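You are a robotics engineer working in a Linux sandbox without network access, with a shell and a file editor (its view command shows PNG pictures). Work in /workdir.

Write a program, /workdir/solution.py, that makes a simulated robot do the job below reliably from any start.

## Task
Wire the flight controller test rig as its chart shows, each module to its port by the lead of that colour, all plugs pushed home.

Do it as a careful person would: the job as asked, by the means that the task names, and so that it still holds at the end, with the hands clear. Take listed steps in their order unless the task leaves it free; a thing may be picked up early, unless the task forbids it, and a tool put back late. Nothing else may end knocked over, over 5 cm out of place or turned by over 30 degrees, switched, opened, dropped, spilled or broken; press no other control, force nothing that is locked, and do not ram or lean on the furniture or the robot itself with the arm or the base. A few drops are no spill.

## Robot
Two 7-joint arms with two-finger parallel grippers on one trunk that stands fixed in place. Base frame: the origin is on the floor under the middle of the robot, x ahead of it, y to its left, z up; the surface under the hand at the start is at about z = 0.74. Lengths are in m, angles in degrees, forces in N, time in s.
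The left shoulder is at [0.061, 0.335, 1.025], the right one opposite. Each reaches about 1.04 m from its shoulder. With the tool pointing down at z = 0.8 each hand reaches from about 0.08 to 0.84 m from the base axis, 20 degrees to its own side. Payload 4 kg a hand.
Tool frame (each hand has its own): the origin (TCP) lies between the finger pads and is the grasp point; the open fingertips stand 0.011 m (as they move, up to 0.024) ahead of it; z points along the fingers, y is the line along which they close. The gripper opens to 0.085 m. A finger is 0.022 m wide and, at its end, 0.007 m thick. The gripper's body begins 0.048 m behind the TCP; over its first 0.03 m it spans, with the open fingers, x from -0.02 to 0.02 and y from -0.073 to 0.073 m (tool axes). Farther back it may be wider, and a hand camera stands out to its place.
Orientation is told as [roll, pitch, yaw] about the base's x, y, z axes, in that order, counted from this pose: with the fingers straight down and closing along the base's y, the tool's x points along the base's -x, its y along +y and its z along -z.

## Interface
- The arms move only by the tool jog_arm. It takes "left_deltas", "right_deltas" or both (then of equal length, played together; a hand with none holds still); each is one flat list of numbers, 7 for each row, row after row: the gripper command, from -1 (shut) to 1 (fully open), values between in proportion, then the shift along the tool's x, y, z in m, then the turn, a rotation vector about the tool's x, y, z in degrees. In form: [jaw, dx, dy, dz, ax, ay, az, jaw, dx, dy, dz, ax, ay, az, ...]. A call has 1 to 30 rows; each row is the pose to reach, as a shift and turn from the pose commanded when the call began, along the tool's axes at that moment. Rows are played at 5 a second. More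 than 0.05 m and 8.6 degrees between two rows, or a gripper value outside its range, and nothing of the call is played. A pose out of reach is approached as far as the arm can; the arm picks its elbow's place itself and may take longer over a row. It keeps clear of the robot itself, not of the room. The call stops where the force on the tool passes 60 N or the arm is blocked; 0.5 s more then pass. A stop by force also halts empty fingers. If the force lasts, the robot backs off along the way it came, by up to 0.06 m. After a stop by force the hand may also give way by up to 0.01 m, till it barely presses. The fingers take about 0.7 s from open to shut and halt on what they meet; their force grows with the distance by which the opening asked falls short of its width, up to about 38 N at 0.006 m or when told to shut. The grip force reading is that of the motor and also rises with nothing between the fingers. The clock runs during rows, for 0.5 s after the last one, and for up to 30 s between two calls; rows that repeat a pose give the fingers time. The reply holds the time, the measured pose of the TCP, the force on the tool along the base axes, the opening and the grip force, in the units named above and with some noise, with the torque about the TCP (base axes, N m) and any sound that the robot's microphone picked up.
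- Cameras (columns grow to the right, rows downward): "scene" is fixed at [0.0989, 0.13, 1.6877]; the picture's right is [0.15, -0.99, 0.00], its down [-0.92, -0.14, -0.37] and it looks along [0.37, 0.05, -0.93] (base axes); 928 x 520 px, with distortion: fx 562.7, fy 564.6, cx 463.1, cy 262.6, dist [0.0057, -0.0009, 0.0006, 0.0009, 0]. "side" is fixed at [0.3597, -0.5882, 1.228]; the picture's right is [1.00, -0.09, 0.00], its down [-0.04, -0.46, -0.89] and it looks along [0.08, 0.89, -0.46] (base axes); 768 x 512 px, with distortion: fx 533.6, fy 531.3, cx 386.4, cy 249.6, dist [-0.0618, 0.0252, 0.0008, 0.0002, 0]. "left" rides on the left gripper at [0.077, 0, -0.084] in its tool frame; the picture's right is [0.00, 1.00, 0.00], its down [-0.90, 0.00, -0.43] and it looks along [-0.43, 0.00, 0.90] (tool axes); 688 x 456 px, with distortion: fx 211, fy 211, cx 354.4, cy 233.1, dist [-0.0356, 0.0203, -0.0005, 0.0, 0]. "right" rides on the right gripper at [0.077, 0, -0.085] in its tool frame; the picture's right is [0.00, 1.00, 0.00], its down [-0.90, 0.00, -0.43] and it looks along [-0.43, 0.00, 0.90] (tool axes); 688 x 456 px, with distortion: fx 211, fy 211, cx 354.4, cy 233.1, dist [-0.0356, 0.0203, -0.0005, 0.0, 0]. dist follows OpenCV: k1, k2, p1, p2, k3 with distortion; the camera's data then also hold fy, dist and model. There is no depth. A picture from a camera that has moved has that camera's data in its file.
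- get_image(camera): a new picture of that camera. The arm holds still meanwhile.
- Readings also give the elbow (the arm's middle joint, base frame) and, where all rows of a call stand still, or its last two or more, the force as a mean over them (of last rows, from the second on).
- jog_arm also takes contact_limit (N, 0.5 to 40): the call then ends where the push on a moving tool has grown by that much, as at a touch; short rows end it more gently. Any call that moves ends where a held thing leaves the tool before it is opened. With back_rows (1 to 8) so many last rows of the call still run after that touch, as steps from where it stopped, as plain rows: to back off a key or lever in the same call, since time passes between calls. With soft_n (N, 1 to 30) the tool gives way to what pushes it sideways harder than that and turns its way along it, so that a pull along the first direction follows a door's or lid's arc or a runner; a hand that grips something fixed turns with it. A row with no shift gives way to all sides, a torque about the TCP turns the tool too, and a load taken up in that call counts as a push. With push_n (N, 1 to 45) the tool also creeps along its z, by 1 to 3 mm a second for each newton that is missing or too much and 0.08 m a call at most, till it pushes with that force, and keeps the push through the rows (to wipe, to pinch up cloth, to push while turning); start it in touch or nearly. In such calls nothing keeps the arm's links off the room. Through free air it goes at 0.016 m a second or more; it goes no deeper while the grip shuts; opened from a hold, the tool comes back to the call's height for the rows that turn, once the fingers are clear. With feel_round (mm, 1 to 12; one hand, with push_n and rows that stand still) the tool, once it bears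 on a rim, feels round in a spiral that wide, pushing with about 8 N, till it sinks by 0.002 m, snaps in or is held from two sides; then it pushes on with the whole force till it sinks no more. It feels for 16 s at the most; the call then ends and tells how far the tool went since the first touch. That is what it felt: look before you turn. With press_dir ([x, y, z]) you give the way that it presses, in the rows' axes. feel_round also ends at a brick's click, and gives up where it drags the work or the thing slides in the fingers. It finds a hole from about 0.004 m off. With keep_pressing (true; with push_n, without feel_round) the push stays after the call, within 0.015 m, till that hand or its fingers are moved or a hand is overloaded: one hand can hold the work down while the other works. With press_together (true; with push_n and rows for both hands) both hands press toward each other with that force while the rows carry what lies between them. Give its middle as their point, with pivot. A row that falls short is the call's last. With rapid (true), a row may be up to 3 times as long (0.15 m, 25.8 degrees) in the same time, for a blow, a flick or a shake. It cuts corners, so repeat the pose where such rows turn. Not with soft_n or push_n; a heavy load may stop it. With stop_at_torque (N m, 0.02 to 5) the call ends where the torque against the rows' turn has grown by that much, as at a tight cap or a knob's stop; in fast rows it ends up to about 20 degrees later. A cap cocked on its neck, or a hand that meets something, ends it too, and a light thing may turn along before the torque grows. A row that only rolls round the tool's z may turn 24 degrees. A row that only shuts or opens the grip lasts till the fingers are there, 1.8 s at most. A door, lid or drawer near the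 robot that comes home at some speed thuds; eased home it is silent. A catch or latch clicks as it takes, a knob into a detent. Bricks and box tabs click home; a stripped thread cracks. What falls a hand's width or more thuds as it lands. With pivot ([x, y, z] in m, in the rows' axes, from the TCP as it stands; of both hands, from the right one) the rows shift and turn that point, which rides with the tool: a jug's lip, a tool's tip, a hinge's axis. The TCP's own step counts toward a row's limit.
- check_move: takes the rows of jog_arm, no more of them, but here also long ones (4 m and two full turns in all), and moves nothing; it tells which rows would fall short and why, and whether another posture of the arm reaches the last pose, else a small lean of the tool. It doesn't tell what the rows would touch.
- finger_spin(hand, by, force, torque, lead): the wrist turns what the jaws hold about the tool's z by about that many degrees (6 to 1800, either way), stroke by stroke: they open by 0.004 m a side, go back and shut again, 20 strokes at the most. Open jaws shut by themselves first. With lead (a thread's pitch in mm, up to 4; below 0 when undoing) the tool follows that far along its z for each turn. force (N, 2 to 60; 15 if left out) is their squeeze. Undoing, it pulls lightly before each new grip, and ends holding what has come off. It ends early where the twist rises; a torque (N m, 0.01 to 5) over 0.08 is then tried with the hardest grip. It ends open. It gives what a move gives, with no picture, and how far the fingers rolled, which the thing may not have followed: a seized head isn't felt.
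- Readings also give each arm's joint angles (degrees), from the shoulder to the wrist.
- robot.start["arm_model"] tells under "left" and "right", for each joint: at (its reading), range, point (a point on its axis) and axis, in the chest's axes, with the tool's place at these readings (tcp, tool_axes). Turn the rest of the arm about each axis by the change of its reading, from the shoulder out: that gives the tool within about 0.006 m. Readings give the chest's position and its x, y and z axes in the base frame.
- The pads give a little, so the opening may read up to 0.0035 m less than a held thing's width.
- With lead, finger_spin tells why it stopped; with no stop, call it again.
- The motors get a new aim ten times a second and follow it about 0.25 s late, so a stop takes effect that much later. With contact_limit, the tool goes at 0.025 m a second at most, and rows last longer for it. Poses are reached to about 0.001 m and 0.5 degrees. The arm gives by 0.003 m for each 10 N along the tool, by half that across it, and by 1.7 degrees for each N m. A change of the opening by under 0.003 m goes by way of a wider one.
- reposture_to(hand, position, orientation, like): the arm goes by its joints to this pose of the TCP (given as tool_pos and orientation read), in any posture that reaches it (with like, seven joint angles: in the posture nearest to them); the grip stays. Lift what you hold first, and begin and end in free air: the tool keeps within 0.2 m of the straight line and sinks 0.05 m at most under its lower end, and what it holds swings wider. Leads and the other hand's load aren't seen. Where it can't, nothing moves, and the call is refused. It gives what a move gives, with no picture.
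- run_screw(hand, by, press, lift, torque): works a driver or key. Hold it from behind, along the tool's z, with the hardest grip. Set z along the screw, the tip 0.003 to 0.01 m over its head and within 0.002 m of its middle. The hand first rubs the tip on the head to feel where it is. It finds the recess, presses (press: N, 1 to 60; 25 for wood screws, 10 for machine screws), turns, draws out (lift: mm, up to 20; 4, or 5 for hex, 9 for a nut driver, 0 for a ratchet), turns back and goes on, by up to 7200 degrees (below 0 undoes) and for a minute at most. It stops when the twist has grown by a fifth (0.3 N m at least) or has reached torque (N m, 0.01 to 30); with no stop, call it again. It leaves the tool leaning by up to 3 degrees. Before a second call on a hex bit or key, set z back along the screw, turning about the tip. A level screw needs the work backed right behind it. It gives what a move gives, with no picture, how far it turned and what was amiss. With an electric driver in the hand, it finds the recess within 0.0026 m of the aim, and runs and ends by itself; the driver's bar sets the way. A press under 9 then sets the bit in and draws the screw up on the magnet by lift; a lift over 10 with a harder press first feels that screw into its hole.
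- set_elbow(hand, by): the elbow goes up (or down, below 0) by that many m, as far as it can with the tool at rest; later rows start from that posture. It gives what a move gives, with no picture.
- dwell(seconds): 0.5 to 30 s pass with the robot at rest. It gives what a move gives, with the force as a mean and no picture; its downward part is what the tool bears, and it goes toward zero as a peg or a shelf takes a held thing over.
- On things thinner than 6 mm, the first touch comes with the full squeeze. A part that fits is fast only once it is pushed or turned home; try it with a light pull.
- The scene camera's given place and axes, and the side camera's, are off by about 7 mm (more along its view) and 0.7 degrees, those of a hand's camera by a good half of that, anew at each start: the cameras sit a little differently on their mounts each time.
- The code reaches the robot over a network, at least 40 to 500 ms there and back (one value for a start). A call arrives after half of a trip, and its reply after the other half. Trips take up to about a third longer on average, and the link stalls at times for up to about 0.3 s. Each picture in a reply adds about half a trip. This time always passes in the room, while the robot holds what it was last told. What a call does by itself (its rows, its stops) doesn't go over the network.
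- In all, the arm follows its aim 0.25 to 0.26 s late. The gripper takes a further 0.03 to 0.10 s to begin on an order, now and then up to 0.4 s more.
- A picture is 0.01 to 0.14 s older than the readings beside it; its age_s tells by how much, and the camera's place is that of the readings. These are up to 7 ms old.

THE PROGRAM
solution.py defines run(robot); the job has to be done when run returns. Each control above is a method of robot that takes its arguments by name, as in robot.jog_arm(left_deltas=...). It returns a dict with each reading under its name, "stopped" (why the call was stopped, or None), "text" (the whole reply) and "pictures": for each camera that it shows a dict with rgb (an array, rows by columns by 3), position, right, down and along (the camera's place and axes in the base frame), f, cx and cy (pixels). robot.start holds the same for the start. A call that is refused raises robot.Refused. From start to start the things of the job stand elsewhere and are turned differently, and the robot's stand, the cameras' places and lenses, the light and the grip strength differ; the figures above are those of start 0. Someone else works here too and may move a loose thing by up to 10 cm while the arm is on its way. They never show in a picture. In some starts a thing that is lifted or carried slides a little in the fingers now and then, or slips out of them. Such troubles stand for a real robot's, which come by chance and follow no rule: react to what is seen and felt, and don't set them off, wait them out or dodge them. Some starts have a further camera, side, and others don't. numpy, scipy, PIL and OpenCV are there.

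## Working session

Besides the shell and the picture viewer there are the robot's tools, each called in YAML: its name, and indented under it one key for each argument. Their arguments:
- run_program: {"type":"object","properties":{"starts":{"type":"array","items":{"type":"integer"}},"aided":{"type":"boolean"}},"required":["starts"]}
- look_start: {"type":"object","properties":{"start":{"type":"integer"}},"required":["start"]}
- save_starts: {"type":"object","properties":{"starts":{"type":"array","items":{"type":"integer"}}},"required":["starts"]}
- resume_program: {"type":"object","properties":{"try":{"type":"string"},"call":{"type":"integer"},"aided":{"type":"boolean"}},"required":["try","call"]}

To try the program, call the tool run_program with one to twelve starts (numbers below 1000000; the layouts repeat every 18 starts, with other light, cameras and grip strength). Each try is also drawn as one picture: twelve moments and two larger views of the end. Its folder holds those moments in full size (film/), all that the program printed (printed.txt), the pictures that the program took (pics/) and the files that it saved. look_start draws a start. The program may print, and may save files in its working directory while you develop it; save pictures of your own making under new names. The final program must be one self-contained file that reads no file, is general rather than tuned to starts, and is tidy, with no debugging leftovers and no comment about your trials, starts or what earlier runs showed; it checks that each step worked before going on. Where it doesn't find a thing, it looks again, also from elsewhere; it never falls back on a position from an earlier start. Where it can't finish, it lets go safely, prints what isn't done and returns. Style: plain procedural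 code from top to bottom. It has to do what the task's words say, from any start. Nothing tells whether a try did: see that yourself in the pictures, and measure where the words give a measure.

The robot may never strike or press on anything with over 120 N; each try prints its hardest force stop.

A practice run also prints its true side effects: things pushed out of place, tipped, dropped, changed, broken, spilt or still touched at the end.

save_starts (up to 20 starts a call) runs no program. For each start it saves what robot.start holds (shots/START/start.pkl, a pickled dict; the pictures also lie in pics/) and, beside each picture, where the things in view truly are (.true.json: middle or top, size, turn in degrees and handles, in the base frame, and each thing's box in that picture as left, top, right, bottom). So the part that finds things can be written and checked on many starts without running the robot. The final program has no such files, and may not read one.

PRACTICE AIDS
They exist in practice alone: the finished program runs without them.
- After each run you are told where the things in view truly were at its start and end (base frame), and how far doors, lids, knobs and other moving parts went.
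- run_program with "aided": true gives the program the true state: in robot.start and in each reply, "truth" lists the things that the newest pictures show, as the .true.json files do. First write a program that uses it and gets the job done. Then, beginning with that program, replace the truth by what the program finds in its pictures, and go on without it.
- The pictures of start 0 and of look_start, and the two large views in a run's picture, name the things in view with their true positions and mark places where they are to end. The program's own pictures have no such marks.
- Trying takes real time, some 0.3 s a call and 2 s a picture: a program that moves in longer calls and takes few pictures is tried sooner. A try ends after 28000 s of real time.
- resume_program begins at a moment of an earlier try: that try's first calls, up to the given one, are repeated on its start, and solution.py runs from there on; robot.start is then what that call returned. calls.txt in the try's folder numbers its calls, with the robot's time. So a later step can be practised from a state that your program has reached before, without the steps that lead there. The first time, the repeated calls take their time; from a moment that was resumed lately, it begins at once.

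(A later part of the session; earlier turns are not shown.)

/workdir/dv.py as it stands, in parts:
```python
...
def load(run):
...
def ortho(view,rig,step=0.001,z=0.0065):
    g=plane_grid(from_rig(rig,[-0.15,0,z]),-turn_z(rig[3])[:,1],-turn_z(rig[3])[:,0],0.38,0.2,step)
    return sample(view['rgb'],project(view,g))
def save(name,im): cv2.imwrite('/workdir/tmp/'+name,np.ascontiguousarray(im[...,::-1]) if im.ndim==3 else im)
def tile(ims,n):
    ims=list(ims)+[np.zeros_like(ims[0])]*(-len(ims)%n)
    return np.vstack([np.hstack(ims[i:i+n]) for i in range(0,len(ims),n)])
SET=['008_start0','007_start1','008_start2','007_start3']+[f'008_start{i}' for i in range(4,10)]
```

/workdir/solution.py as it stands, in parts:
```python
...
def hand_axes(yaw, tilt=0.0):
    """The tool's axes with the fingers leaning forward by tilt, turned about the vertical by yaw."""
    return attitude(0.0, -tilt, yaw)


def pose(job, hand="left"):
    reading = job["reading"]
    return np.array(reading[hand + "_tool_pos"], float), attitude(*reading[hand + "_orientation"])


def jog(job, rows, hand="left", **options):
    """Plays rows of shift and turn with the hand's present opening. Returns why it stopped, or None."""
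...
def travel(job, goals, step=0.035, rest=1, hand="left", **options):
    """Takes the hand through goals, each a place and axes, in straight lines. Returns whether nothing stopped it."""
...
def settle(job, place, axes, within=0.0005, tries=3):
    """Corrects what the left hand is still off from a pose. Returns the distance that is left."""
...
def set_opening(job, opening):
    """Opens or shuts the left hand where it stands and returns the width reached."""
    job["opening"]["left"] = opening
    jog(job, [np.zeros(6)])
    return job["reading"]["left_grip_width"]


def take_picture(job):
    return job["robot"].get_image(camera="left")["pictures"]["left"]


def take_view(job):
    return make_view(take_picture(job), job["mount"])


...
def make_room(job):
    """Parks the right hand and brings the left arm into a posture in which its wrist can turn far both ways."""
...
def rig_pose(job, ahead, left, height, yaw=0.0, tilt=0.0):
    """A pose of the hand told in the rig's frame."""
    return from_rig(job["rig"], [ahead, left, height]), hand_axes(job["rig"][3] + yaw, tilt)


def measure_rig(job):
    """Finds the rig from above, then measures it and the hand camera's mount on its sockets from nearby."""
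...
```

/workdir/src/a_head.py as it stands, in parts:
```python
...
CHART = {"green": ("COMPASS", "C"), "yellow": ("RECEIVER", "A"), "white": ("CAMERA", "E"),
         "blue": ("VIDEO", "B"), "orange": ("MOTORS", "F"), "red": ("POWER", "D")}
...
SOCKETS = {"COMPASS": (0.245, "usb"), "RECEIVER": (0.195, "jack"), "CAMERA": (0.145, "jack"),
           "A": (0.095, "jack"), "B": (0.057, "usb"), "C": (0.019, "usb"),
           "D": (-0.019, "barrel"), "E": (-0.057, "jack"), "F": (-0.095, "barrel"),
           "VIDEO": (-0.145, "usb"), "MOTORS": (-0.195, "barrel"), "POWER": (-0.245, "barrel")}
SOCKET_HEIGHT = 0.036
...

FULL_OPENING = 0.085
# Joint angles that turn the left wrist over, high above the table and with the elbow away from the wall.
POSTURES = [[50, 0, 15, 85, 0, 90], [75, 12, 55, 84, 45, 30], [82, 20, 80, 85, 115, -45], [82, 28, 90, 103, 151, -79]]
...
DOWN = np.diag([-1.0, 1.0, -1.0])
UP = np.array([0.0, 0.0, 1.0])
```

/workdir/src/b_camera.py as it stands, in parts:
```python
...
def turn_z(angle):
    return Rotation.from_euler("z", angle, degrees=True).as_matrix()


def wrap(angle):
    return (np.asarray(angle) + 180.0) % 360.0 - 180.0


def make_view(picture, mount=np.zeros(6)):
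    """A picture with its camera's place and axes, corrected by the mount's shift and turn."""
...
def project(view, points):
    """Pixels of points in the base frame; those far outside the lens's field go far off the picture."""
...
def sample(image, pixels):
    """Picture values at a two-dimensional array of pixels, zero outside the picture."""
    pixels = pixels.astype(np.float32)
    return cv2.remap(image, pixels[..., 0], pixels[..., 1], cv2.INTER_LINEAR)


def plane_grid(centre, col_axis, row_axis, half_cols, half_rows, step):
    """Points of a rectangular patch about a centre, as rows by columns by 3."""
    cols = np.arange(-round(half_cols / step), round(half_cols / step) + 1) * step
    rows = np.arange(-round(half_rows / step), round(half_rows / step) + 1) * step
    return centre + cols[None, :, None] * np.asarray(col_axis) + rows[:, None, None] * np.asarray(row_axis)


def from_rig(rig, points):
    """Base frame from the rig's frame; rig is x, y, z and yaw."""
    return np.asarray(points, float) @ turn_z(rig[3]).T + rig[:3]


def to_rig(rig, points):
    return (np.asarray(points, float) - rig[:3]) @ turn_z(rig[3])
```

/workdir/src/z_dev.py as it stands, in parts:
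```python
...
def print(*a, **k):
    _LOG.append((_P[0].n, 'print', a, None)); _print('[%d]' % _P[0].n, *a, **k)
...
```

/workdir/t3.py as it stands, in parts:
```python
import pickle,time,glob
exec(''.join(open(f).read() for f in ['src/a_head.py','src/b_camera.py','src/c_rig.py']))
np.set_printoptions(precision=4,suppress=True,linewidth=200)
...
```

View /workdir/tmp/m.png

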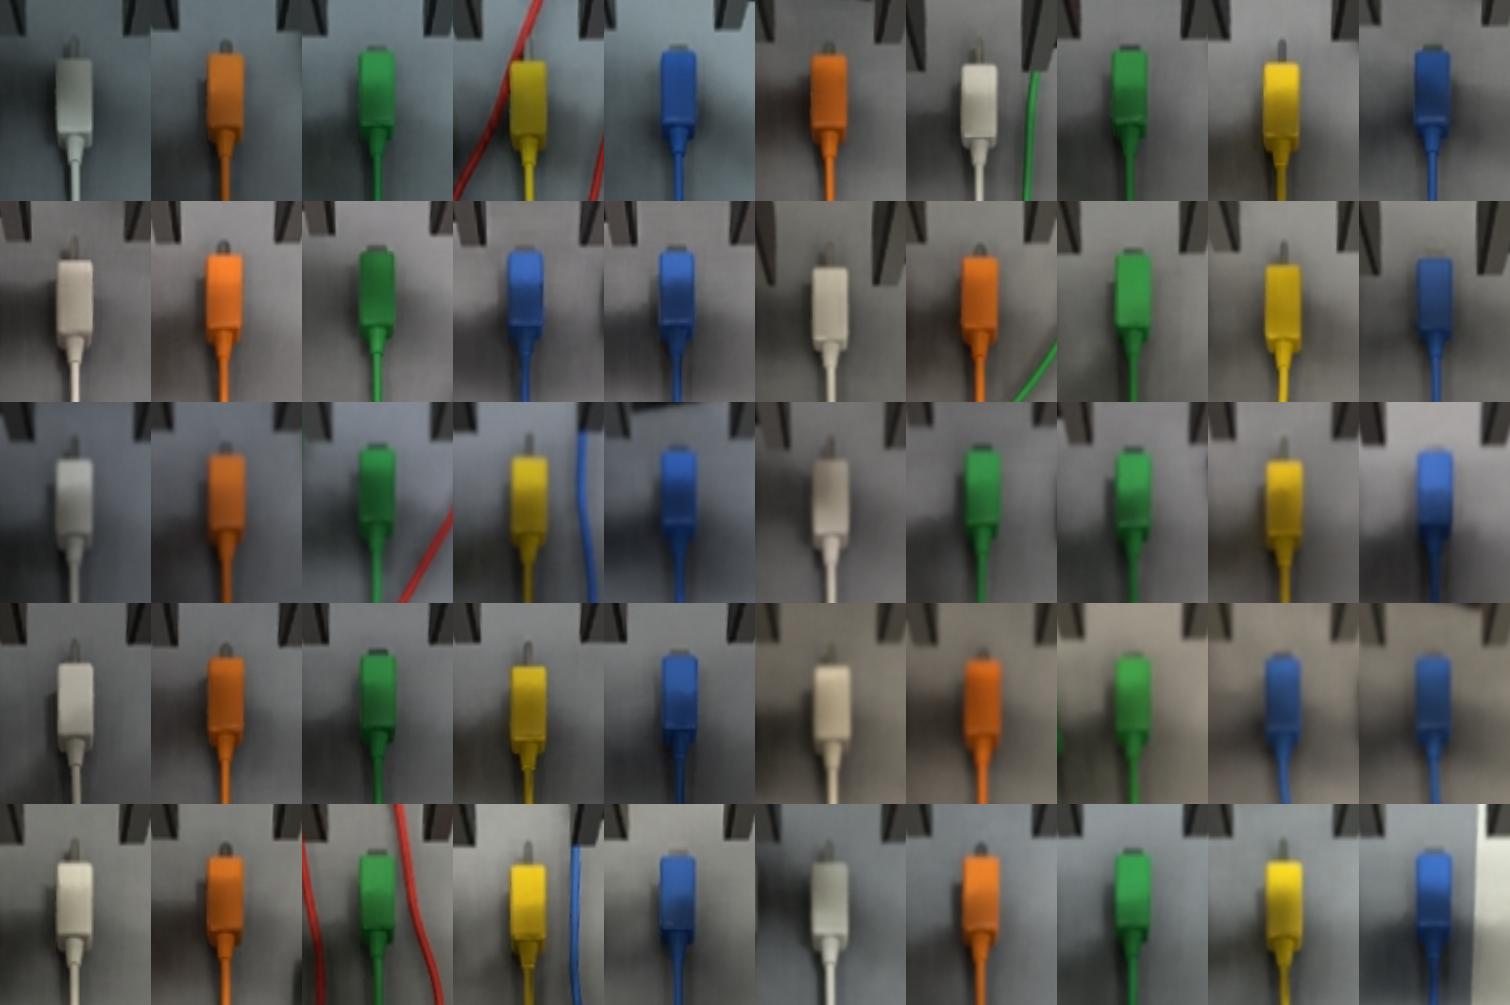

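```bash
cd /workdir && cat > t8.py <<'EOF'
from dv import *
from collections import defaultdict
D=defaultdict(list)
def chroma(rgb):
    r,g,b=np.moveaxis(rgb,-1,0); s=r+g+b+0.15
    x=(2*r-g-b)/2/s; y=(g-b)*0.866/s
    return np.degrees(np.arctan2(y,x)),np.hypot(x,y),s/3
for r in SET:
    L,pics,rig,mount=load(r)
    for k,p in enumerate(pics[7:]):
        v=make_view(p,mount)
        g=plane_grid(from_rig(rig,[-0.16,0,0]),[0,1,0],[1,0,0],0.3,0.13,0.004)
        im=sample(v['rgb'],project(v,g)).reshape(-1,3).astype(float); im=im[im.sum(1)>120]
        mat=np.median(im,0)
        if k<2: print(r,mat,mat/mat[1])
        for t in pics[7]['truth']:
            if not t['name'].endswith('plug'): continue
            c=np.array(t['centre']); c[2]=0.753; A=turn_z(t['yaw']+90)
            px=project(v,plane_grid(c,-A[:,1],-A[:,0],0.003,0.007,0.001))
            if k and np.linalg.norm(v['origin']-c)>0.18: continue
            col=sample(v['rgb'],px).reshape(-1,3).astype(float)
            if col.sum(1).min()<60: continue
            D[t['name'],k>0].append(chroma(np.median(col,0)/mat))
        if k==0:
            o=ortho(v,rig).astype(float)[55:330]/mat; h,s,l=chroma(o)
            m=cv2.erode(((abs(h)<9)&(s>0.2)).astype(np.uint8),np.ones((7,7)))>0
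            if m.sum(): D['red',False].append((np.median(h[m]),np.median(s[m]),np.median(l[m])))
            for nm,pt in (('table',[-0.15,-0.35,0]),('mat1',[-0.28,-0.2,0]),('mat2',[-0.02,0.3,0]),('mat3',[-0.03,0,0])):
                D[nm,False].append(chroma(np.median(sample(v['rgb'],project(v,plane_grid(from_rig(rig,pt),[0,1,0],[1,0,0],0.01,0.01,0.002))).reshape(-1,3),0)/mat))
for k in sorted(D):
    a=np.array(D[k]); print(k,len(a),'hue',np.percentile(a[:,0],[0,5,50,95,100]).round(0),'sat',np.percentile(a[:,1],[0,5,50,95,100]).round(3),'l',np.percentile(a[:,2],[0,50,100]).round(2))
EOF
python3 t8.py
```

```text
008_start0 [ 97. 108. 110.] [0.8981 1.     1.0185]
008_start0 [85. 95. 97.] [0.8947 1.     1.0211]
007_start1 [118. 117. 113.] [1.0085 1.     0.9658]
007_start1 [98. 95. 90.] [1.0316 1.     0.9474]
008_start2 [120. 116. 115.] [1.0345 1.     0.9914]
008_start2 [123. 120. 117.] [1.025 1.    0.975]
007_start3 [128. 123. 115.] [1.0407 1.     0.935 ]
007_start3 [113. 111. 100.] [1.018  1.     0.9009]
008_start4 [100. 102. 106.] [0.9804 1.     1.0392]
008_start4 [93. 95. 94.] [0.9789 1.     0.9895]
008_start5 [126. 121. 119.] [1.0413 1.     0.9835]
008_start5 [110. 108. 105.] [1.0185 1.     0.9722]
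008_start6 [101. 100.  98.] [1.01 1.   0.98]
008_start6 [105. 106. 104.] [0.9906 1.     0.9811]
008_start7 [137. 127. 113.] [1.0787 1.     0.8898]
008_start7 [127. 119. 105.] [1.0672 1.     0.8824]
008_start8 [132. 129. 121.] [1.0233 1.     0.938 ]
008_start8 [127. 126. 117.] [1.0079 1.     0.9286]
008_start9 [112. 114. 112.] [0.9825 1.     0.9825]
008_start9 [116. 119. 114.] [0.9748 1.     0.958 ]
('blue plug', False) 20 hue [-142. -142. -141. -141. -140.] sat [0.282 0.285 0.306 0.322 0.323] l [1.15 1.22 1.26]
('blue plug', True) 31 hue [-142. -141. -140. -138. -138.] sat [0.189 0.233 0.301 0.32  0.322] l [0.57 0.84 1.16]
('green plug', False) 20 hue [129. 129. 130. 130. 131.] sat [0.213 0.216 0.249 0.266 0.283] l [0.71 0.79 1.05]
('green plug', True) 32 hue [129. 129. 132. 134. 136.] sat [0.24  0.257 0.288 0.322 0.332] l [0.51 0.72 1.12]
('mat1', False) 10 hue [-152. -151. -146.  -22.   64.] sat [0.008 0.01  0.014 0.031 0.031] l [1.12 1.22 1.26]
('mat2', False) 10 hue [-165. -160. -150. -141. -140.] sat [0.004 0.006 0.011 0.013 0.013] l [0.94 0.98 1.05]
('mat3', False) 10 hue [-151. -151. -145. -135. -130.] sat [0.012 0.012 0.015 0.018 0.018] l [1.1  1.14 1.17]
('orange plug', False) 20 hue [23. 24. 25. 26. 26.] sat [0.336 0.354 0.396 0.412 0.42 ] l [0.82 0.96 1.22]
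('orange plug', True) 31 hue [21. 21. 25. 26. 27.] sat [0.242 0.297 0.414 0.433 0.434] l [0.69 0.91 1.44]
('red', False) 10 hue [2. 2. 2. 2. 2.] sat [0.256 0.279 0.352 0.412 0.446] l [0.93 1.09 1.2 ]
('table', False) 10 hue [34. 38. 49. 87. 99.] sat [0.013 0.014 0.023 0.031 0.033] l [1.85 1.99 2.06]
('white plug', False) 20 hue [37. 40. 47. 58. 58.] sat [0.015 0.018 0.024 0.029 0.03 ] l [1.31 1.48 1.75]
('white plug', True) 23 hue [20. 25. 39. 47. 56.] sat [0.014 0.016 0.026 0.043 0.047] l [0.89 1.23 1.62]
('yellow plug', False) 20 hue [48. 49. 54. 60. 61.] sat [0.21  0.227 0.286 0.31  0.322] l [1.49 1.59 1.67]
('yellow plug', True) 30 hue [47. 48. 50. 51. 54.] sat [0.24  0.268 0.374 0.399 0.4  ] l [0.77 1.21 1.6 ]
```

```bash
cd /workdir && python3 - <<'EOF'
s=open('src/a_head.py').read()
s=s.replace('FULL_OPENING =','''MAT = (-0.292, -0.309, 0.335)  # its front, right and left edges
WALL = 0.34

# A plug's body: half its length, width and height. Hues are taken against the grey of the mat.
BODY = np.array([0.014, 0.007, 0.0065])
TIP = {"usb": 0.007, "barrel": 0.009, "jack": 0.014}
HUES = {"red": (-25, 13), "orange": (13, 37), "yellow": (37, 80), "green": (100, 165), "blue": (195, 250)}

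FULL_OPENING =''')
open('src/a_head.py','w').write(s)
EOF
cat > src/f_plugs.py <<'EOF'


# ---------------------------------------------------------------- finding the leads

def ramp(value, low, high):
    return np.clip((value - low) / (high - low), 0, 1)


def mat_colour(job, view):
    grid = plane_grid(np.array([-0.15, 0.0, 0.0]), [0, 1, 0], [1, 0, 0], 0.3, 0.13, 0.004)
    colours = sample(view["rgb"], project(view, from_rig(job["rig"], grid))).reshape(-1, 3).astype(np.float32)
    level = colours.sum(1)
    return np.maximum(np.median(colours[level >= 0.6 * np.percentile(level, 95)], axis=0), 1)


def colour_masks(rgb, grey):
    """How surely each pixel has each lead's hue, how surely it has none, and its brightness against the mat's."""
    r, g, b = np.moveaxis(rgb.astype(np.float32) / grey, -1, 0)
    warm, leafy, total = r - (g + b) / 2, 0.866 * (g - b), r + g + b
    hue = (np.degrees(np.arctan2(leafy, warm)) + 60) % 360 - 60
    strength = ramp(np.hypot(warm, leafy) / (total + 0.15), 0.07, 0.2)
    return {colour: strength * ((hue >= low) & (hue < high)) for colour, (low, high) in HUES.items()}, 1 - strength, total / 3


def flatten(job, view, centre, half, step):
    """A part of a picture laid flat at the height of a lying plug's axis, with a mask for each lead, in the rig's frame."""
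    grid = plane_grid(np.array([*centre, BODY[2]]), [0, 1, 0], [1, 0, 0], half[1], half[0], step)
    eye = to_rig(job["rig"], view["origin"])
    rgb = sample(view["rgb"], project(view, from_rig(job["rig"], grid)))
    masks, plain, level = colour_masks(rgb, mat_colour(job, view))
    floor = eye + (grid - eye) * eye[2] / (eye[2] - BODY[2])
    known = (rgb.max(-1) > 0) & (grid[..., 0] < -0.003)
    on_mat = known & (floor[..., 0] > MAT[0] + 0.003) & (floor[..., 1] > MAT[1] + 0.003) & (floor[..., 1] < MAT[2] - 0.003)
    bare = (on_mat & (plain > 0.9) & (level > 0.3)).astype(np.float32)
    weight = bare
    for _ in range(3):
        spread = (0, 0), 0.009 / step
        ground = (cv2.GaussianBlur(level * weight, *spread) + 1e-4) / (cv2.GaussianBlur(weight, *spread) + 1e-4)
        weight = bare * (level < 1.08 * ground)
    masks["white"] = ramp(level / ground, 1.12, 1.36) * plain ** 3 * on_mat
    return {"xy": grid[..., :2], "eye": eye, "step": step, "known": known, "on_mat": on_mat,
            "masks": {colour: (mask * known).astype(np.float32) for colour, mask in masks.items()}}


def in_plug_frame(plug, xy):
    """Distances of points along and across a plug; plug is x, y and heading of its body's middle."""
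    local = (xy - plug[:2]) @ turn_z(plug[2])[:2, :2]
    return local[..., 0], local[..., 1]


def outside_of(corners, eye, xy):
    """How far points lie outside the outline that a convex solid casts on the flattened picture."""
    flat = eye[:2] + (corners[:, :2] - eye[:2]) * ((eye[2] - BODY[2]) / (eye[2] - corners[:, 2:]))
    hull = flat[cv2.convexHull((flat * 1000).astype(np.float32), returnPoints=False)[:, 0]]
    edges = np.roll(hull, -1, axis=0) - hull
    normals = edges[:, ::-1] * [1, -1] / (np.linalg.norm(edges, axis=1, keepdims=True) + 1e-9)
    return (xy @ normals.T - (normals * hull).sum(1)).max(-1)


def plug_misfit(state, eye, xy, mask, blur):
    """Where a colour mask differs from a lying plug; state is the plug and by how much the mask is swollen."""
    corners = (CORNERS * BODY) @ turn_z(state[2]).T + [state[0], state[1], BODY[2]]
    along, across = in_plug_frame(state, xy)
    back = -BODY[0] - along
    body = outside_of(corners, eye, xy) - state[3]
    top = outside_of(corners[CORNERS[:, 2] > 0], eye, xy) - state[3]
    tail = np.maximum(np.abs(across) - np.interp(back, [0, 0.009, 0.011], [0.0032, 0.0024, 0.0012]), np.abs(back - 0.007) - 0.011)
    wedge = np.maximum(np.abs(across) - np.interp(back, [0, 0.009, 0.02], [0.004, 0.004, 0.007]), -back)
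    least = ramp(-np.minimum(top, tail), -blur, blur)
    whole = ramp(-np.minimum(body, tail), -blur, blur)
    most = ramp(-np.minimum(body, wedge), -blur, blur)
    return 0.7 * np.maximum(least - mask, 0) + 0.3 * np.maximum(whole - mask, 0) + np.maximum(mask - most, 0) * ramp(-body, -0.009, -0.004)


def fit_plug(sheet, colour, centre, headings):
    """The plug that best explains a colour mask near a place, and the share of its area that disagrees."""
    near = (np.linalg.norm(sheet["xy"] - centre, axis=-1) < 0.034) & sheet["on_mat" if colour == "white" else "known"]
    if near.sum() * sheet["step"] ** 2 < 0.001:
        return np.array([*centre, 0.0]), 9.0
    data = (sheet["eye"], sheet["xy"][near], sheet["masks"][colour][near], 1.5 * sheet["step"])
    starts = sorted(([*centre, heading, 0.0] for heading in headings), key=lambda s: (plug_misfit(np.array(s), *data) ** 2).sum())
    units = np.array([0.001, 0.001, 4.0, 0.0005])
    fits = [least_squares(lambda s, s0=start: np.r_[plug_misfit(s0 + (s - 100) * units, *data), 2 * (s[3] - 100)],
                          np.full(4, 100.0), diff_step=0.001, xtol=1e-5, ftol=1e-3, max_nfev=15) for start in starts[:3]]
    best = int(np.argmin([fit.cost for fit in fits]))
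    state = starts[best] + (fits[best].x - 100) * units
    return np.array([state[0], state[1], wrap(state[2])]), 2 * fits[best].cost * sheet["step"] ** 2 / (4 * BODY[0] * BODY[1])


def find_plugs(sheet, colour):
    """The plugs of one colour that lie on the table, the surest first, each with its misfit."""
    thick = cv2.GaussianBlur(sheet["masks"][colour], (0, 0), 0.0045 / sheet["step"])
    found = []
    for _ in range(4):
        peak = np.unravel_index(thick.argmax(), thick.shape)
        if thick[peak] < 0.5:
            break
        blob = (np.linalg.norm(sheet["xy"] - sheet["xy"][peak], axis=-1) < 0.016) & (thick > 0.8 * thick[peak])
        plug, misfit = fit_plug(sheet, colour, sheet["xy"][blob].mean(0), np.arange(-180, 180, 20))
        along, across = in_plug_frame(plug, sheet["xy"])
        thick[blob | ((np.abs(along) < 0.021) & (np.abs(across) < 0.011))] = 0
        if all(np.linalg.norm(plug[:2] - other[:2]) > 0.011 for other, _ in found):
            found.append((plug, misfit))
    return sorted(found, key=lambda item: item[1])
EOF
sed -i 's/^UP = np.array(\[0.0, 0.0, 1.0\])/&\nCORNERS = np.array([[x, y, z] for x in (-1, 1) for y in (-1, 1) for z in (-1, 1)], float)/' src/a_head.py
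cat > t9.py <<'EOF'
from dv import *
from collections import defaultdict
def true_plugs(truth,rig):
    out=[]
    for t in truth:
        if t['name'].endswith('plug'):
            h=wrap(t['yaw']+90-rig[3]); c=to_rig(rig,t['centre'])+turn_z(h)[:,0]*(0.023-t['size'][2]/2)
            out.append((t['name'].split()[0],np.array([c[0],c[1],h]),t))
    return out
def err(p,q):
    a,c=in_plug_frame(q,p[:2]); return np.array([a*1000,c*1000,wrap(p[2]-q[2])])
if __name__=='__main__':
  E=defaultdict(list); ims=[]
  for r in SET:
    L,pics,rig,mount=load(r); job={'rig':rig}
    T=true_plugs(pics[7]['truth'],rig); t0=time.time()
    sh=flatten(job,make_view(pics[7],mount),(-0.16,0),(0.16,0.37),0.001)
    ims.append((sh['masks']['white'][::-1,::-1]*255).astype(np.uint8))
    line=[]
    for c in CHART:
        F=find_plugs(sh,c); line.append((c,[round(m,2) for p,m in F]))
        for cc,q,t in T:
            if cc==c:
                p,m=min(F,key=lambda f:np.linalg.norm(f[0][:2]-q[:2])); E[c,'ov'].append(np.r_[err(p,q),m])
    print(r,round(time.time()-t0,2),line)
    for (c,q,t),pic in zip(sorted(T,key=lambda a:-a[2]['centre'][1])[1::2],pics[8:]):
        t0=time.time()
        q0=q+[0.003,-0.002,6]
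        sh=flatten(job,make_view(pic,mount),q0[:2],(0.06,0.06),0.0005)
        p,m=fit_plug(sh,c,q0[:2],[q0[2]]); E[c,'near'].append(np.r_[err(p,q),m,time.time()-t0])
  for k in sorted(E):
    a=np.array(E[k]); print(k,'mean',a.mean(0).round(2),'sd',a.std(0).round(2),'max',abs(a).max(0).round(2))
  save('m.png',tile(ims,2))
EOF
python3 t9.py
```

```text
008_start0 10.73 [('green', [np.float64(0.01), np.float64(0.02)]), ('yellow', [np.float64(0.05), np.float64(0.06), np.float64(0.45), np.float64(0.46)]), ('white', [np.float64(0.04), np.float64(0.04), np.float64(0.5)]), ('blue', [np.float64(0.03), np.float64(0.03), np.float64(0.5), np.float64(0.52)]), ('orange', [np.float64(0.04), np.float64(0.05), np.float64(0.49), np.float64(0.49)]), ('red', [np.float64(0.02), np.float64(0.02), np.float64(0.4), np.float64(0.46)])]
007_start1 10.55 [('green', [np.float64(0.01), np.float64(0.02)]), ('yellow', [np.float64(0.02), np.float64(0.03), np.float64(0.42), np.float64(0.42)]), ('white', [np.float64(0.06), np.float64(0.06), np.float64(0.48)]), ('blue', [np.float64(0.04), np.float64(0.04), np.float64(0.48)]), ('orange', [np.float64(0.02), np.float64(0.03), np.float64(0.48), np.float64(0.51)]), ('red', [np.float64(0.02), np.float64(0.03), np.float64(0.37), np.float64(0.37)])]
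008_start2 9.3 [('green', [np.float64(0.01), np.float64(0.01)]), ('yellow', [np.float64(0.03), np.float64(0.03), np.float64(0.47), np.float64(0.47)]), ('white', [np.float64(0.04), np.float64(0.04), np.float64(0.54)]), ('blue', [np.float64(0.02), np.float64(0.02), np.float64(0.4), np.float64(0.44)]), ('orange', [np.float64(0.03), np.float64(0.04), np.float64(0.45), np.float64(0.51)]), ('red', [np.float64(0.02), np.float64(0.02), np.float64(0.4), np.float64(0.41)])]
007_start3 9.3 [('green', [np.float64(0.02), np.float64(0.02)]), ('yellow', [np.float64(0.04), np.float64(0.04), np.float64(0.39), np.float64(0.42)]), ('white', [np.float64(0.06), np.float64(0.08), np.float64(0.53)]), ('blue', [np.float64(0.03), np.float64(0.04), np.float64(0.46), np.float64(0.52)]), ('orange', [np.float64(0.03), np.float64(0.04), np.float64(0.46), np.float64(0.47)]), ('red', [np.float64(0.02), np.float64(0.02), np.float64(0.39), np.float64(0.41)])]
008_start4 9.5 [('green', [np.float64(0.01), np.float64(0.02)]), ('yellow', [np.float64(0.03), np.float64(0.03), np.float64(0.39), np.float64(0.42)]), ('white', [np.float64(0.04), np.float64(0.05), np.float64(0.47), np.float64(0.5)]), ('blue', [np.float64(0.03), np.float64(0.03), np.float64(0.41), np.float64(0.42)]), ('orange', [np.float64(0.04), np.float64(0.05), np.float64(0.45), np.float64(0.45)]), ('red', [np.float64(0.03), np.float64(0.05), np.float64(0.39), np.float64(0.39)])]
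008_start5 8.81 [('green', [np.float64(0.02), np.float64(0.02)]), ('yellow', [np.float64(0.02), np.float64(0.03), np.float64(0.37), np.float64(0.4)]), ('white', [np.float64(0.03), np.float64(0.04), np.float64(0.42), np.float64(0.48)]), ('blue', [np.float64(0.03), np.float64(0.04), np.float64(0.49)]), ('orange', [np.float64(0.05), np.float64(0.05), np.float64(0.34), np.float64(0.42)]), ('red', [np.float64(0.02), np.float64(0.02), np.float64(0.35), np.float64(0.4)])]
008_start6 9.34 [('green', [np.float64(0.02), np.float64(0.02)]), ('yellow', [np.float64(0.03), np.float64(0.04), np.float64(0.44), np.float64(0.46)]), ('white', [np.float64(0.08), np.float64(0.09), np.float64(0.54), np.float64(0.57)]), ('blue', [np.float64(0.03), np.float64(0.04), np.float64(0.53)]), ('orange', [np.float64(0.03), np.float64(0.03), np.float64(0.43), np.float64(0.45)]), ('red', [np.float64(0.02), np.float64(0.02), np.float64(0.38), np.float64(0.39)])]
008_start7 9.23 [('green', [np.float64(0.01), np.float64(0.01)]), ('yellow', [np.float64(0.02), np.float64(0.04), np.float64(0.41), np.float64(0.42)]), ('white', [np.float64(0.03), np.float64(0.04), np.float64(0.58)]), ('blue', [np.float64(0.02), np.float64(0.03), np.float64(0.38), np.float64(0.38)]), ('orange', [np.float64(0.03), np.float64(0.03), np.float64(0.4), np.float64(0.44)]), ('red', [np.float64(0.02), np.float64(0.03), np.float64(0.34), np.float64(0.36)])]
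008_start8 9.16 [('green', [np.float64(0.01), np.float64(0.02)]), ('yellow', [np.float64(0.02), np.float64(0.02), np.float64(0.38), np.float64(0.41)]), ('white', [np.float64(0.06), np.float64(0.07), np.float64(0.58)]), ('blue', [np.float64(0.02), np.float64(0.02), np.float64(0.38), np.float64(0.44)]), ('orange', [np.float64(0.03), np.float64(0.03), np.float64(0.43), np.float64(0.46)]), ('red', [np.float64(0.02), np.float64(0.03), np.float64(0.37), np.float64(0.38)])]
008_start9 8.87 [('green', [np.float64(0.02), np.float64(0.02)]), ('yellow', [np.float64(0.02), np.float64(0.02), np.float64(0.34), np.float64(0.38)]), ('white', [np.float64(0.03), np.float64(0.03), np.float64(0.46), np.float64(0.49)]), ('blue', [np.float64(0.04), np.float64(0.06), np.float64(0.48)]), ('orange', [np.float64(0.04), np.float64(0.04), np.float64(0.46), np.float64(0.48)]), ('red', [np.float64(0.02), np.float64(0.03), np.float64(0.4), np.float64(0.41)])]
('blue', 'near') mean [-0.74  0.52  0.06  0.01  0.46] sd [0.47 0.42 0.46 0.   0.09] max [1.4  1.35 0.83 0.01 0.63]
('blue', 'ov') mean [0.04 0.68 0.22 0.03] sd [0.47 0.49 0.78 0.01] max [1.03 1.85 2.38 0.06]
('green', 'near') mean [-0.53  0.14 -0.5   0.01  0.44] sd [0.55 0.35 0.38 0.   0.06] max [1.41 1.06 1.09 0.02 0.57]
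('green', 'ov') mean [-0.57 -0.38  0.06  0.02] sd [0.58 0.5  0.43 0.  ] max [1.6  1.25 0.76 0.02]
('orange', 'near') mean [-1.01  0.58 -0.9   0.02  0.45] sd [0.49 0.44 0.34 0.01 0.08] max [1.78 1.48 1.39 0.03 0.62]
('orange', 'ov') mean [-0.32 -0.01  0.55  0.04] sd [0.6  0.45 0.53 0.01] max [1.45 0.96 1.89 0.05]
('white', 'near') mean [-0.61  0.16  0.27  0.07  0.44] sd [0.4  0.34 0.37 0.04 0.07] max [1.12 0.77 0.69 0.15 0.58]
('white', 'ov') mean [ 0.1  -0.2  -0.06  0.05] sd [0.69 0.62 0.47 0.02] max [1.71 1.51 1.26 0.09]
('yellow', 'near') mean [-0.96  0.12 -0.82  0.02  0.41] sd [0.75 0.32 0.41 0.01 0.07] max [1.91 0.87 1.5  0.04 0.55]
('yellow', 'ov') mean [-0.05  0.04 -0.8   0.03] sd [0.53 0.45 0.52 0.01] max [0.98 1.11 1.82 0.06]
```

View /workdir/tmp/m.png

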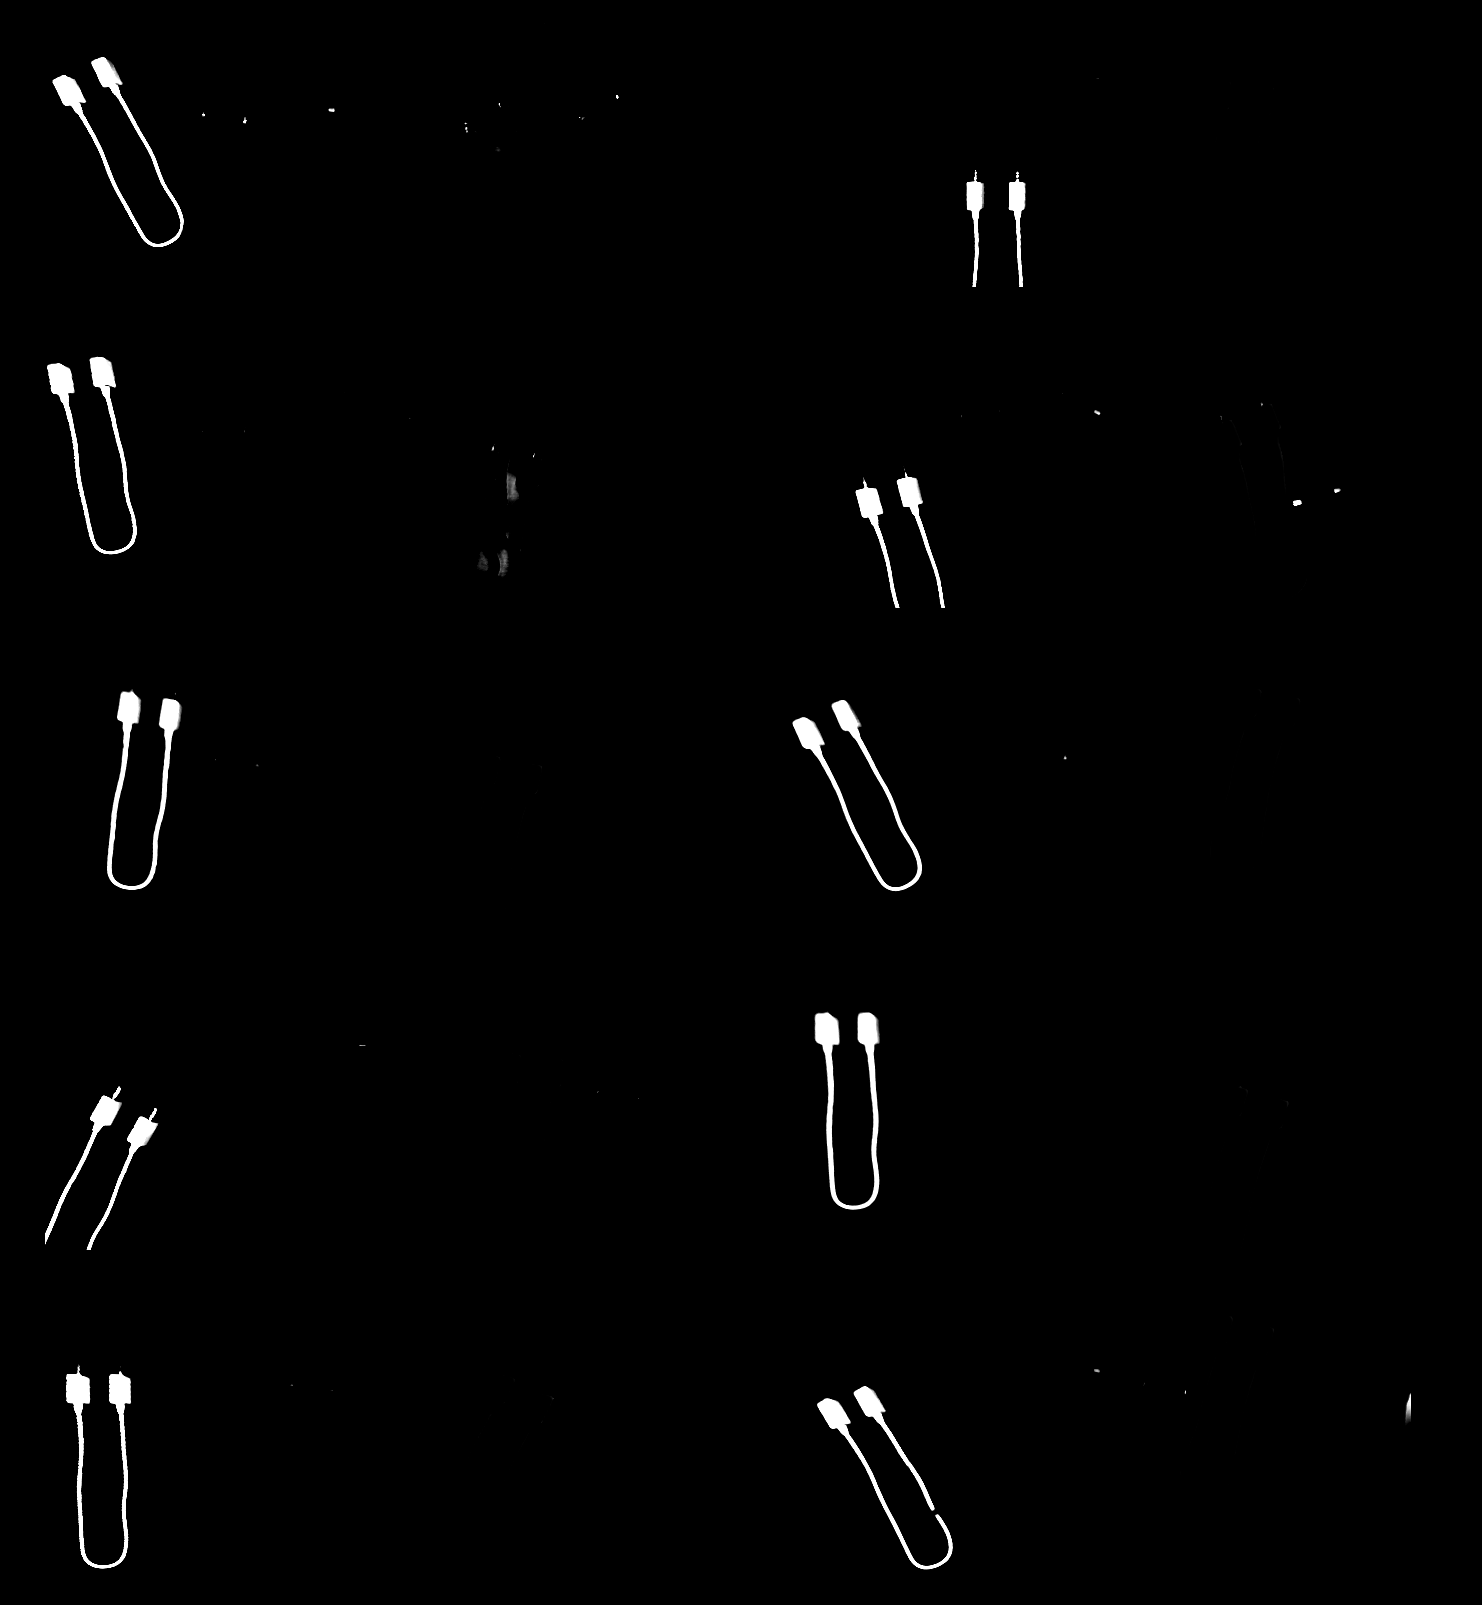

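```bash
cd /workdir && python3 - <<'EOF'
s=open('src/f_plugs.py').read()
s=s.replace("    return (xy @ normals.T - (normals * hull).sum(1)).max(-1)","    return (normals @ xy.T - (normals * hull).sum(1)[:, None]).max(0)")
s=s.replace("def find_plugs(sheet, colour):","def find_plugs(sheet, colour, count):")
s=s.replace("        if thick[peak] < 0.5:","        if thick[peak] < 0.55 or sum(misfit < 0.15 for _, misfit in found) >= count:")
s=s.replace("    return sorted(found, key=lambda item: item[1])","    return [item for item in sorted(found, key=lambda item: item[1])[:count] if item[1] < WORST_MISFIT]")
s=s.replace("< 0.034) &","< 0.031) &").replace("for start in starts[:3]]","for start in starts[:2]]")
open('src/f_plugs.py','w').write(s)
s=open('src/a_head.py').read()
s=s.replace('FULL_OPENING = 0.085\n','''WORST_MISFIT = 0.3

FULL_OPENING, GRIP_OPENING = 0.085, 0.024
FINGER_LENGTH, FINGER_HALF = 0.0242, 0.011
SHOULDER, WRIST_LENGTH = np.array([0.061, 0.335]), 0.31
''')
open('src/a_head.py','w').write(s)
EOF
sed -i 's/find_plugs(sh,c)/find_plugs(sh,c,2)/; s/round(m,2) for p,m in F/round(float(m),2) for p,m in F/' t9.py; python3 t9.py | cut -c1-200
cat > src/g_handle.py <<'EOF'


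# ---------------------------------------------------------------- handling a plug

def grip_pose(job, plug, tilt, clearance):
    """The hand's pose that holds a lying plug a little behind its middle, with the fingertips so far over the mat."""
    axes = hand_axes(job["rig"][3] + plug[2], tilt)
    tips = np.array([*plug[:2], clearance + FINGER_HALF * abs(np.sin(np.radians(tilt)))]) - 0.0035 * turn_z(plug[2])[:, 0]
    return from_rig(job["rig"], tips) - FINGER_LENGTH * axes[:, 2], axes


def held_pose(job, ahead, left, height, heading=0.0):
    """The hand's pose that puts the held plug's middle level at a place in the rig's frame."""
    axes = hand_axes(job["rig"][3] + heading, job["held"]["tilt"])
    return from_rig(job["rig"], [ahead, left, height]) - axes @ job["held"]["offset"], axes


def raised(goal, by):
    return goal[0] + by * UP, goal[1]


def reach_margin(goal):
    span = np.linalg.norm((goal[0] - WRIST_LENGTH * goal[1][:, 2])[:2] - SHOULDER)
    return min(span - 0.25, 0.72 - span)


def choose_tilt(job, plug, socket):
    """The lean of the fingers with which the arm best reaches both the plug and its socket."""
    def margin(tilt):
        poses = grip_pose(job, plug, tilt, 0.0), rig_pose(job, -0.02, SOCKETS[socket][0], 0.06, 0, tilt)
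        return min(0.03, *map(reach_margin, poses))
    return max((7, 3, 11, 0, 15), key=margin)


def survey(job):
    travel(job, [raised(pose(job), max(0.0, job["rig"][2] + 0.13 - pose(job)[0][2])), rig_pose(job, -0.135, 0.0, 0.245)], rest=2)
    return flatten(job, take_view(job), (-0.16, 0.0), (0.16, 0.37), 0.001)


def pick_up(job, colour, plug, socket):
    tilt = choose_tilt(job, plug, socket)
    job["opening"]["left"] = GRIP_OPENING
    for _ in range(3):
        hover = raised(grip_pose(job, plug, tilt, 0.0), 0.055)
        travel(job, [raised(hover, 0.03), hover], rest=2)
        sheet = flatten(job, take_view(job), plug[:2], (0.06, 0.06), 0.0007)
        seen, misfit = fit_plug(sheet, colour, plug[:2], [plug[2]])
        print("hover", colour, plug, seen, round(misfit, 2), "tilt", tilt)
        if misfit > WORST_MISFIT:
            return False
        moved = np.linalg.norm(seen[:2] - plug[:2]) > 0.008 or abs(wrap(seen[2] - plug[2])) > 15
        plug = seen
        if not moved:
            break
    goal = grip_pose(job, plug, tilt, 0.004)
    travel(job, [raised(goal, 0.014)])
    travel(job, [goal], step=0.005, contact_limit=10)
    print("down", pose(job)[0] - goal[0], job["reading"]["left_ft_force"], job["reading"]["stopped"])
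    settle(job, *goal, within=0.001, tries=1)
    width = set_opening(job, 0.0)
    place, axes = pose(job)
    job["held"] = {"colour": colour, "tilt": tilt, "offset": axes.T @ (from_rig(job["rig"], [*plug[:2], BODY[2]]) - place) * [1, 0, 1]}
    print("shut", width, job["reading"]["left_grasp_force"], job["reading"]["left_ft_force"], job["held"])
    take_picture(job)
    if not 0.012 < width < 0.0155:
        set_opening(job, GRIP_OPENING)
        return False
    return True


def carry(job, plug, socket):
    left, front = SOCKETS[socket][0], -BODY[0] - 0.045
    goals = [raised(pose(job), 0.07), held_pose(job, min(plug[0], -0.12), left, 0.08),
             held_pose(job, front, left, 0.07), held_pose(job, front, left, SOCKET_HEIGHT + 0.01)]
    done = travel(job, goals, step=0.025, rest=2)
    print("carry", job["reading"]["left_grip_width"], job["reading"]["left_ft_force"], job["reading"]["stopped"], job["reading"]["left_joint angles"])
    take_picture(job)
    return done


def gap_to_home(job):
    place, axes = pose(job)
    return -to_rig(job["rig"], place + axes @ job["held"]["offset"])[0] - BODY[0]


def plug_in(job, socket):
    left, kind = SOCKETS[socket]
    before = held_pose(job, -BODY[0] - TIP[kind] - 0.004, left, SOCKET_HEIGHT)
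    travel(job, [before], step=0.015)
    miss = settle(job, *before)
    job["heard"] = []
    travel(job, [held_pose(job, -BODY[0] + 0.013, left, SOCKET_HEIGHT)], step=0.0025, rest=2, contact_limit=18)
    print("push", socket, round(miss, 4), round(gap_to_home(job), 4), pose(job)[0] - before[0], job["reading"]["left_ft_force"], job["heard"], (job["reading"]["stopped"] or "")[20:120])
    if gap_to_home(job) > 0.003:
        travel(job, [before], step=0.01)
        settle(job, *before)
        inward = pose(job)[1].T @ turn_z(job["rig"][3])[:, 0]
        jog(job, [np.zeros(6)] * 3, push_n=18, feel_round=5, press_dir=inward.tolist())
        print("feel", round(gap_to_home(job), 4), pose(job)[0] - before[0], job["reading"]["left_ft_force"], job["heard"], (job["reading"]["stopped"] or "")[20:120])
    return gap_to_home(job) < 0.003


def let_go(job):
    set_opening(job, GRIP_OPENING)
    job["held"] = None
    travel(job, [raised(pose(job), 0.07)], step=0.02, rest=0)
EOF
cat > src/x_run.py <<'EOF'


def run(robot):
    job = {"robot": robot, "reading": robot.start, "opening": {"left": FULL_OPENING, "right": FULL_OPENING},
           "heard": [], "mount": np.zeros(6), "rig": None, "held": None}
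    make_room(job)
    measure_rig(job)
    job["opening"]["left"] = GRIP_OPENING
    for colour in ("white", "orange", "green", "yellow", "blue", "red"):
        sockets = sorted(CHART[colour], key=lambda name: SOCKETS[name][0])
        for attempt in range(4):
            if not sockets:
                break
            plugs = sorted((plug for plug, _ in find_plugs(survey(job), colour, len(sockets))), key=lambda plug: plug[1])
            if len(plugs) < len(sockets):
                print("not found", colour, plugs)
                continue
            which = 0 if len(sockets) == 1 or plugs[0][1] - SOCKETS[sockets[0]][0] > SOCKETS[sockets[1]][0] - plugs[1][1] else 1
            if not pick_up(job, colour, plugs[which], sockets[which]):
                continue
            if carry(job, plugs[which], sockets[which]) and plug_in(job, sockets[which]):
                sockets.pop(which)
            else:
                print("FAILED", colour)
                travel(job, [held_pose(job, -0.1, SOCKETS[sockets[which]][0], SOCKET_HEIGHT), held_pose(job, -0.1, SOCKETS[sockets[which]][0], 0.01)], step=0.02)
            let_go(job)
        print("left over", colour, sockets)
    survey(job)
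EOF
cat > build.sh <<'EOF'
#!/bin/bash
cd /workdir
if [ "$1" = final ]; then cat src/[a-w]_*.py src/x_run.py > solution.py; else cat src/[a-w]_*.py src/${1:-x_run}.py src/z_dev.py > solution.py; fi
python3 -c "import ast;ast.parse(open('solution.py').read())" && wc -l solution.py
EOF
chmod +x build.sh; ./build.sh
```

```text
008_start0 1.68 [('green', [0.01, 0.02]), ('yellow', [0.05, 0.06]), ('white', [0.04, 0.04]), ('blue', [0.03, 0.03]), ('orange', [0.04, 0.05]), ('red', [0.02, 0.02])]
007_start1 1.73 [('green', [0.01, 0.02]), ('yellow', [0.02, 0.03]), ('white', [0.06, 0.06]), ('blue', [0.04, 0.04]), ('orange', [0.02, 0.03]), ('red', [0.02, 0.03])]
008_start2 1.56 [('green', [0.01, 0.01]), ('yellow', [0.03, 0.03]), ('white', [0.04, 0.04]), ('blue', [0.02, 0.02]), ('orange', [0.03, 0.04]), ('red', [0.02, 0.02])]
007_start3 1.6 [('green', [0.02, 0.02]), ('yellow', [0.04, 0.04]), ('white', [0.06, 0.08]), ('blue', [0.03, 0.04]), ('orange', [0.03, 0.04]), ('red', [0.02, 0.02])]
008_start4 1.7 [('green', [0.01, 0.02]), ('yellow', [0.03, 0.03]), ('white', [0.04, 0.05]), ('blue', [0.03, 0.03]), ('orange', [0.04, 0.05]), ('red', [0.03, 0.05])]
008_start5 1.63 [('green', [0.02, 0.02]), ('yellow', [0.02, 0.03]), ('white', [0.03, 0.04]), ('blue', [0.03, 0.04]), ('orange', [0.05, 0.05]), ('red', [0.02, 0.02])]
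008_start6 1.83 [('green', [0.02, 0.02]), ('yellow', [0.03, 0.04]), ('white', [0.08, 0.09]), ('blue', [0.03, 0.04]), ('orange', [0.03, 0.03]), ('red', [0.02, 0.02])]
008_start7 1.76 [('green', [0.01, 0.01]), ('yellow', [0.02, 0.04]), ('white', [0.03, 0.04]), ('blue', [0.02, 0.03]), ('orange', [0.03, 0.03]), ('red', [0.02, 0.03])]
008_start8 1.61 [('green', [0.01, 0.02]), ('yellow', [0.02, 0.02]), ('white', [0.06, 0.07]), ('blue', [0.02, 0.02]), ('orange', [0.03, 0.03]), ('red', [0.02, 0.03])]
008_start9 1.83 [('green', [0.02, 0.02]), ('yellow', [0.02, 0.02]), ('white', [0.03, 0.03]), ('blue', [0.04, 0.06]), ('orange', [0.04, 0.04]), ('red', [0.02, 0.03])]
('blue', 'near') mean [-0.76  0.51 -0.07  0.01  0.19] sd [0.47 0.42 0.4  0.   0.02] max [1.41 1.35 0.83 0.01 0.23]
('blue', 'ov') mean [0.04 0.68 0.26 0.03] sd [0.47 0.5  0.77 0.01] max [1.03 1.85 2.42 0.06]
('green', 'near') mean [-0.53  0.13 -0.54  0.01  0.18] sd [0.55 0.35 0.34 0.   0.01] max [1.41 1.06 1.09 0.02 0.21]
('green', 'ov') mean [-0.58 -0.38  0.06  0.02] sd [0.58 0.51 0.45 0.  ] max [1.6  1.27 0.76 0.02]
('orange', 'near') mean [-1.01  0.57 -0.97  0.02  0.18] sd [0.5  0.44 0.33 0.01 0.02] max [1.79 1.47 1.41 0.03 0.22]
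('orange', 'ov') mean [-0.32 -0.01  0.58  0.04] sd [0.59 0.45 0.57 0.01] max [1.45 0.96 1.89 0.05]
('white', 'near') mean [-0.61  0.15  0.23  0.07  0.19] sd [0.4  0.34 0.35 0.04 0.04] max [1.14 0.77 0.68 0.15 0.29]
('white', 'ov') mean [ 0.1  -0.2  -0.12  0.05] sd [0.69 0.63 0.47 0.02] max [1.71 1.52 1.33 0.09]
('yellow', 'near') mean [-0.97  0.12 -0.85  0.02  0.18] sd [0.76 0.32 0.4  0.01 0.02] max [1.9  0.87 1.52 0.04 0.2 ]
('yellow', 'ov') mean [-0.05  0.04 -0.77  0.03] sd [0.53 0.45 0.53 0.01] max [0.98 1.11 1.81 0.06]
601 solution.py
```

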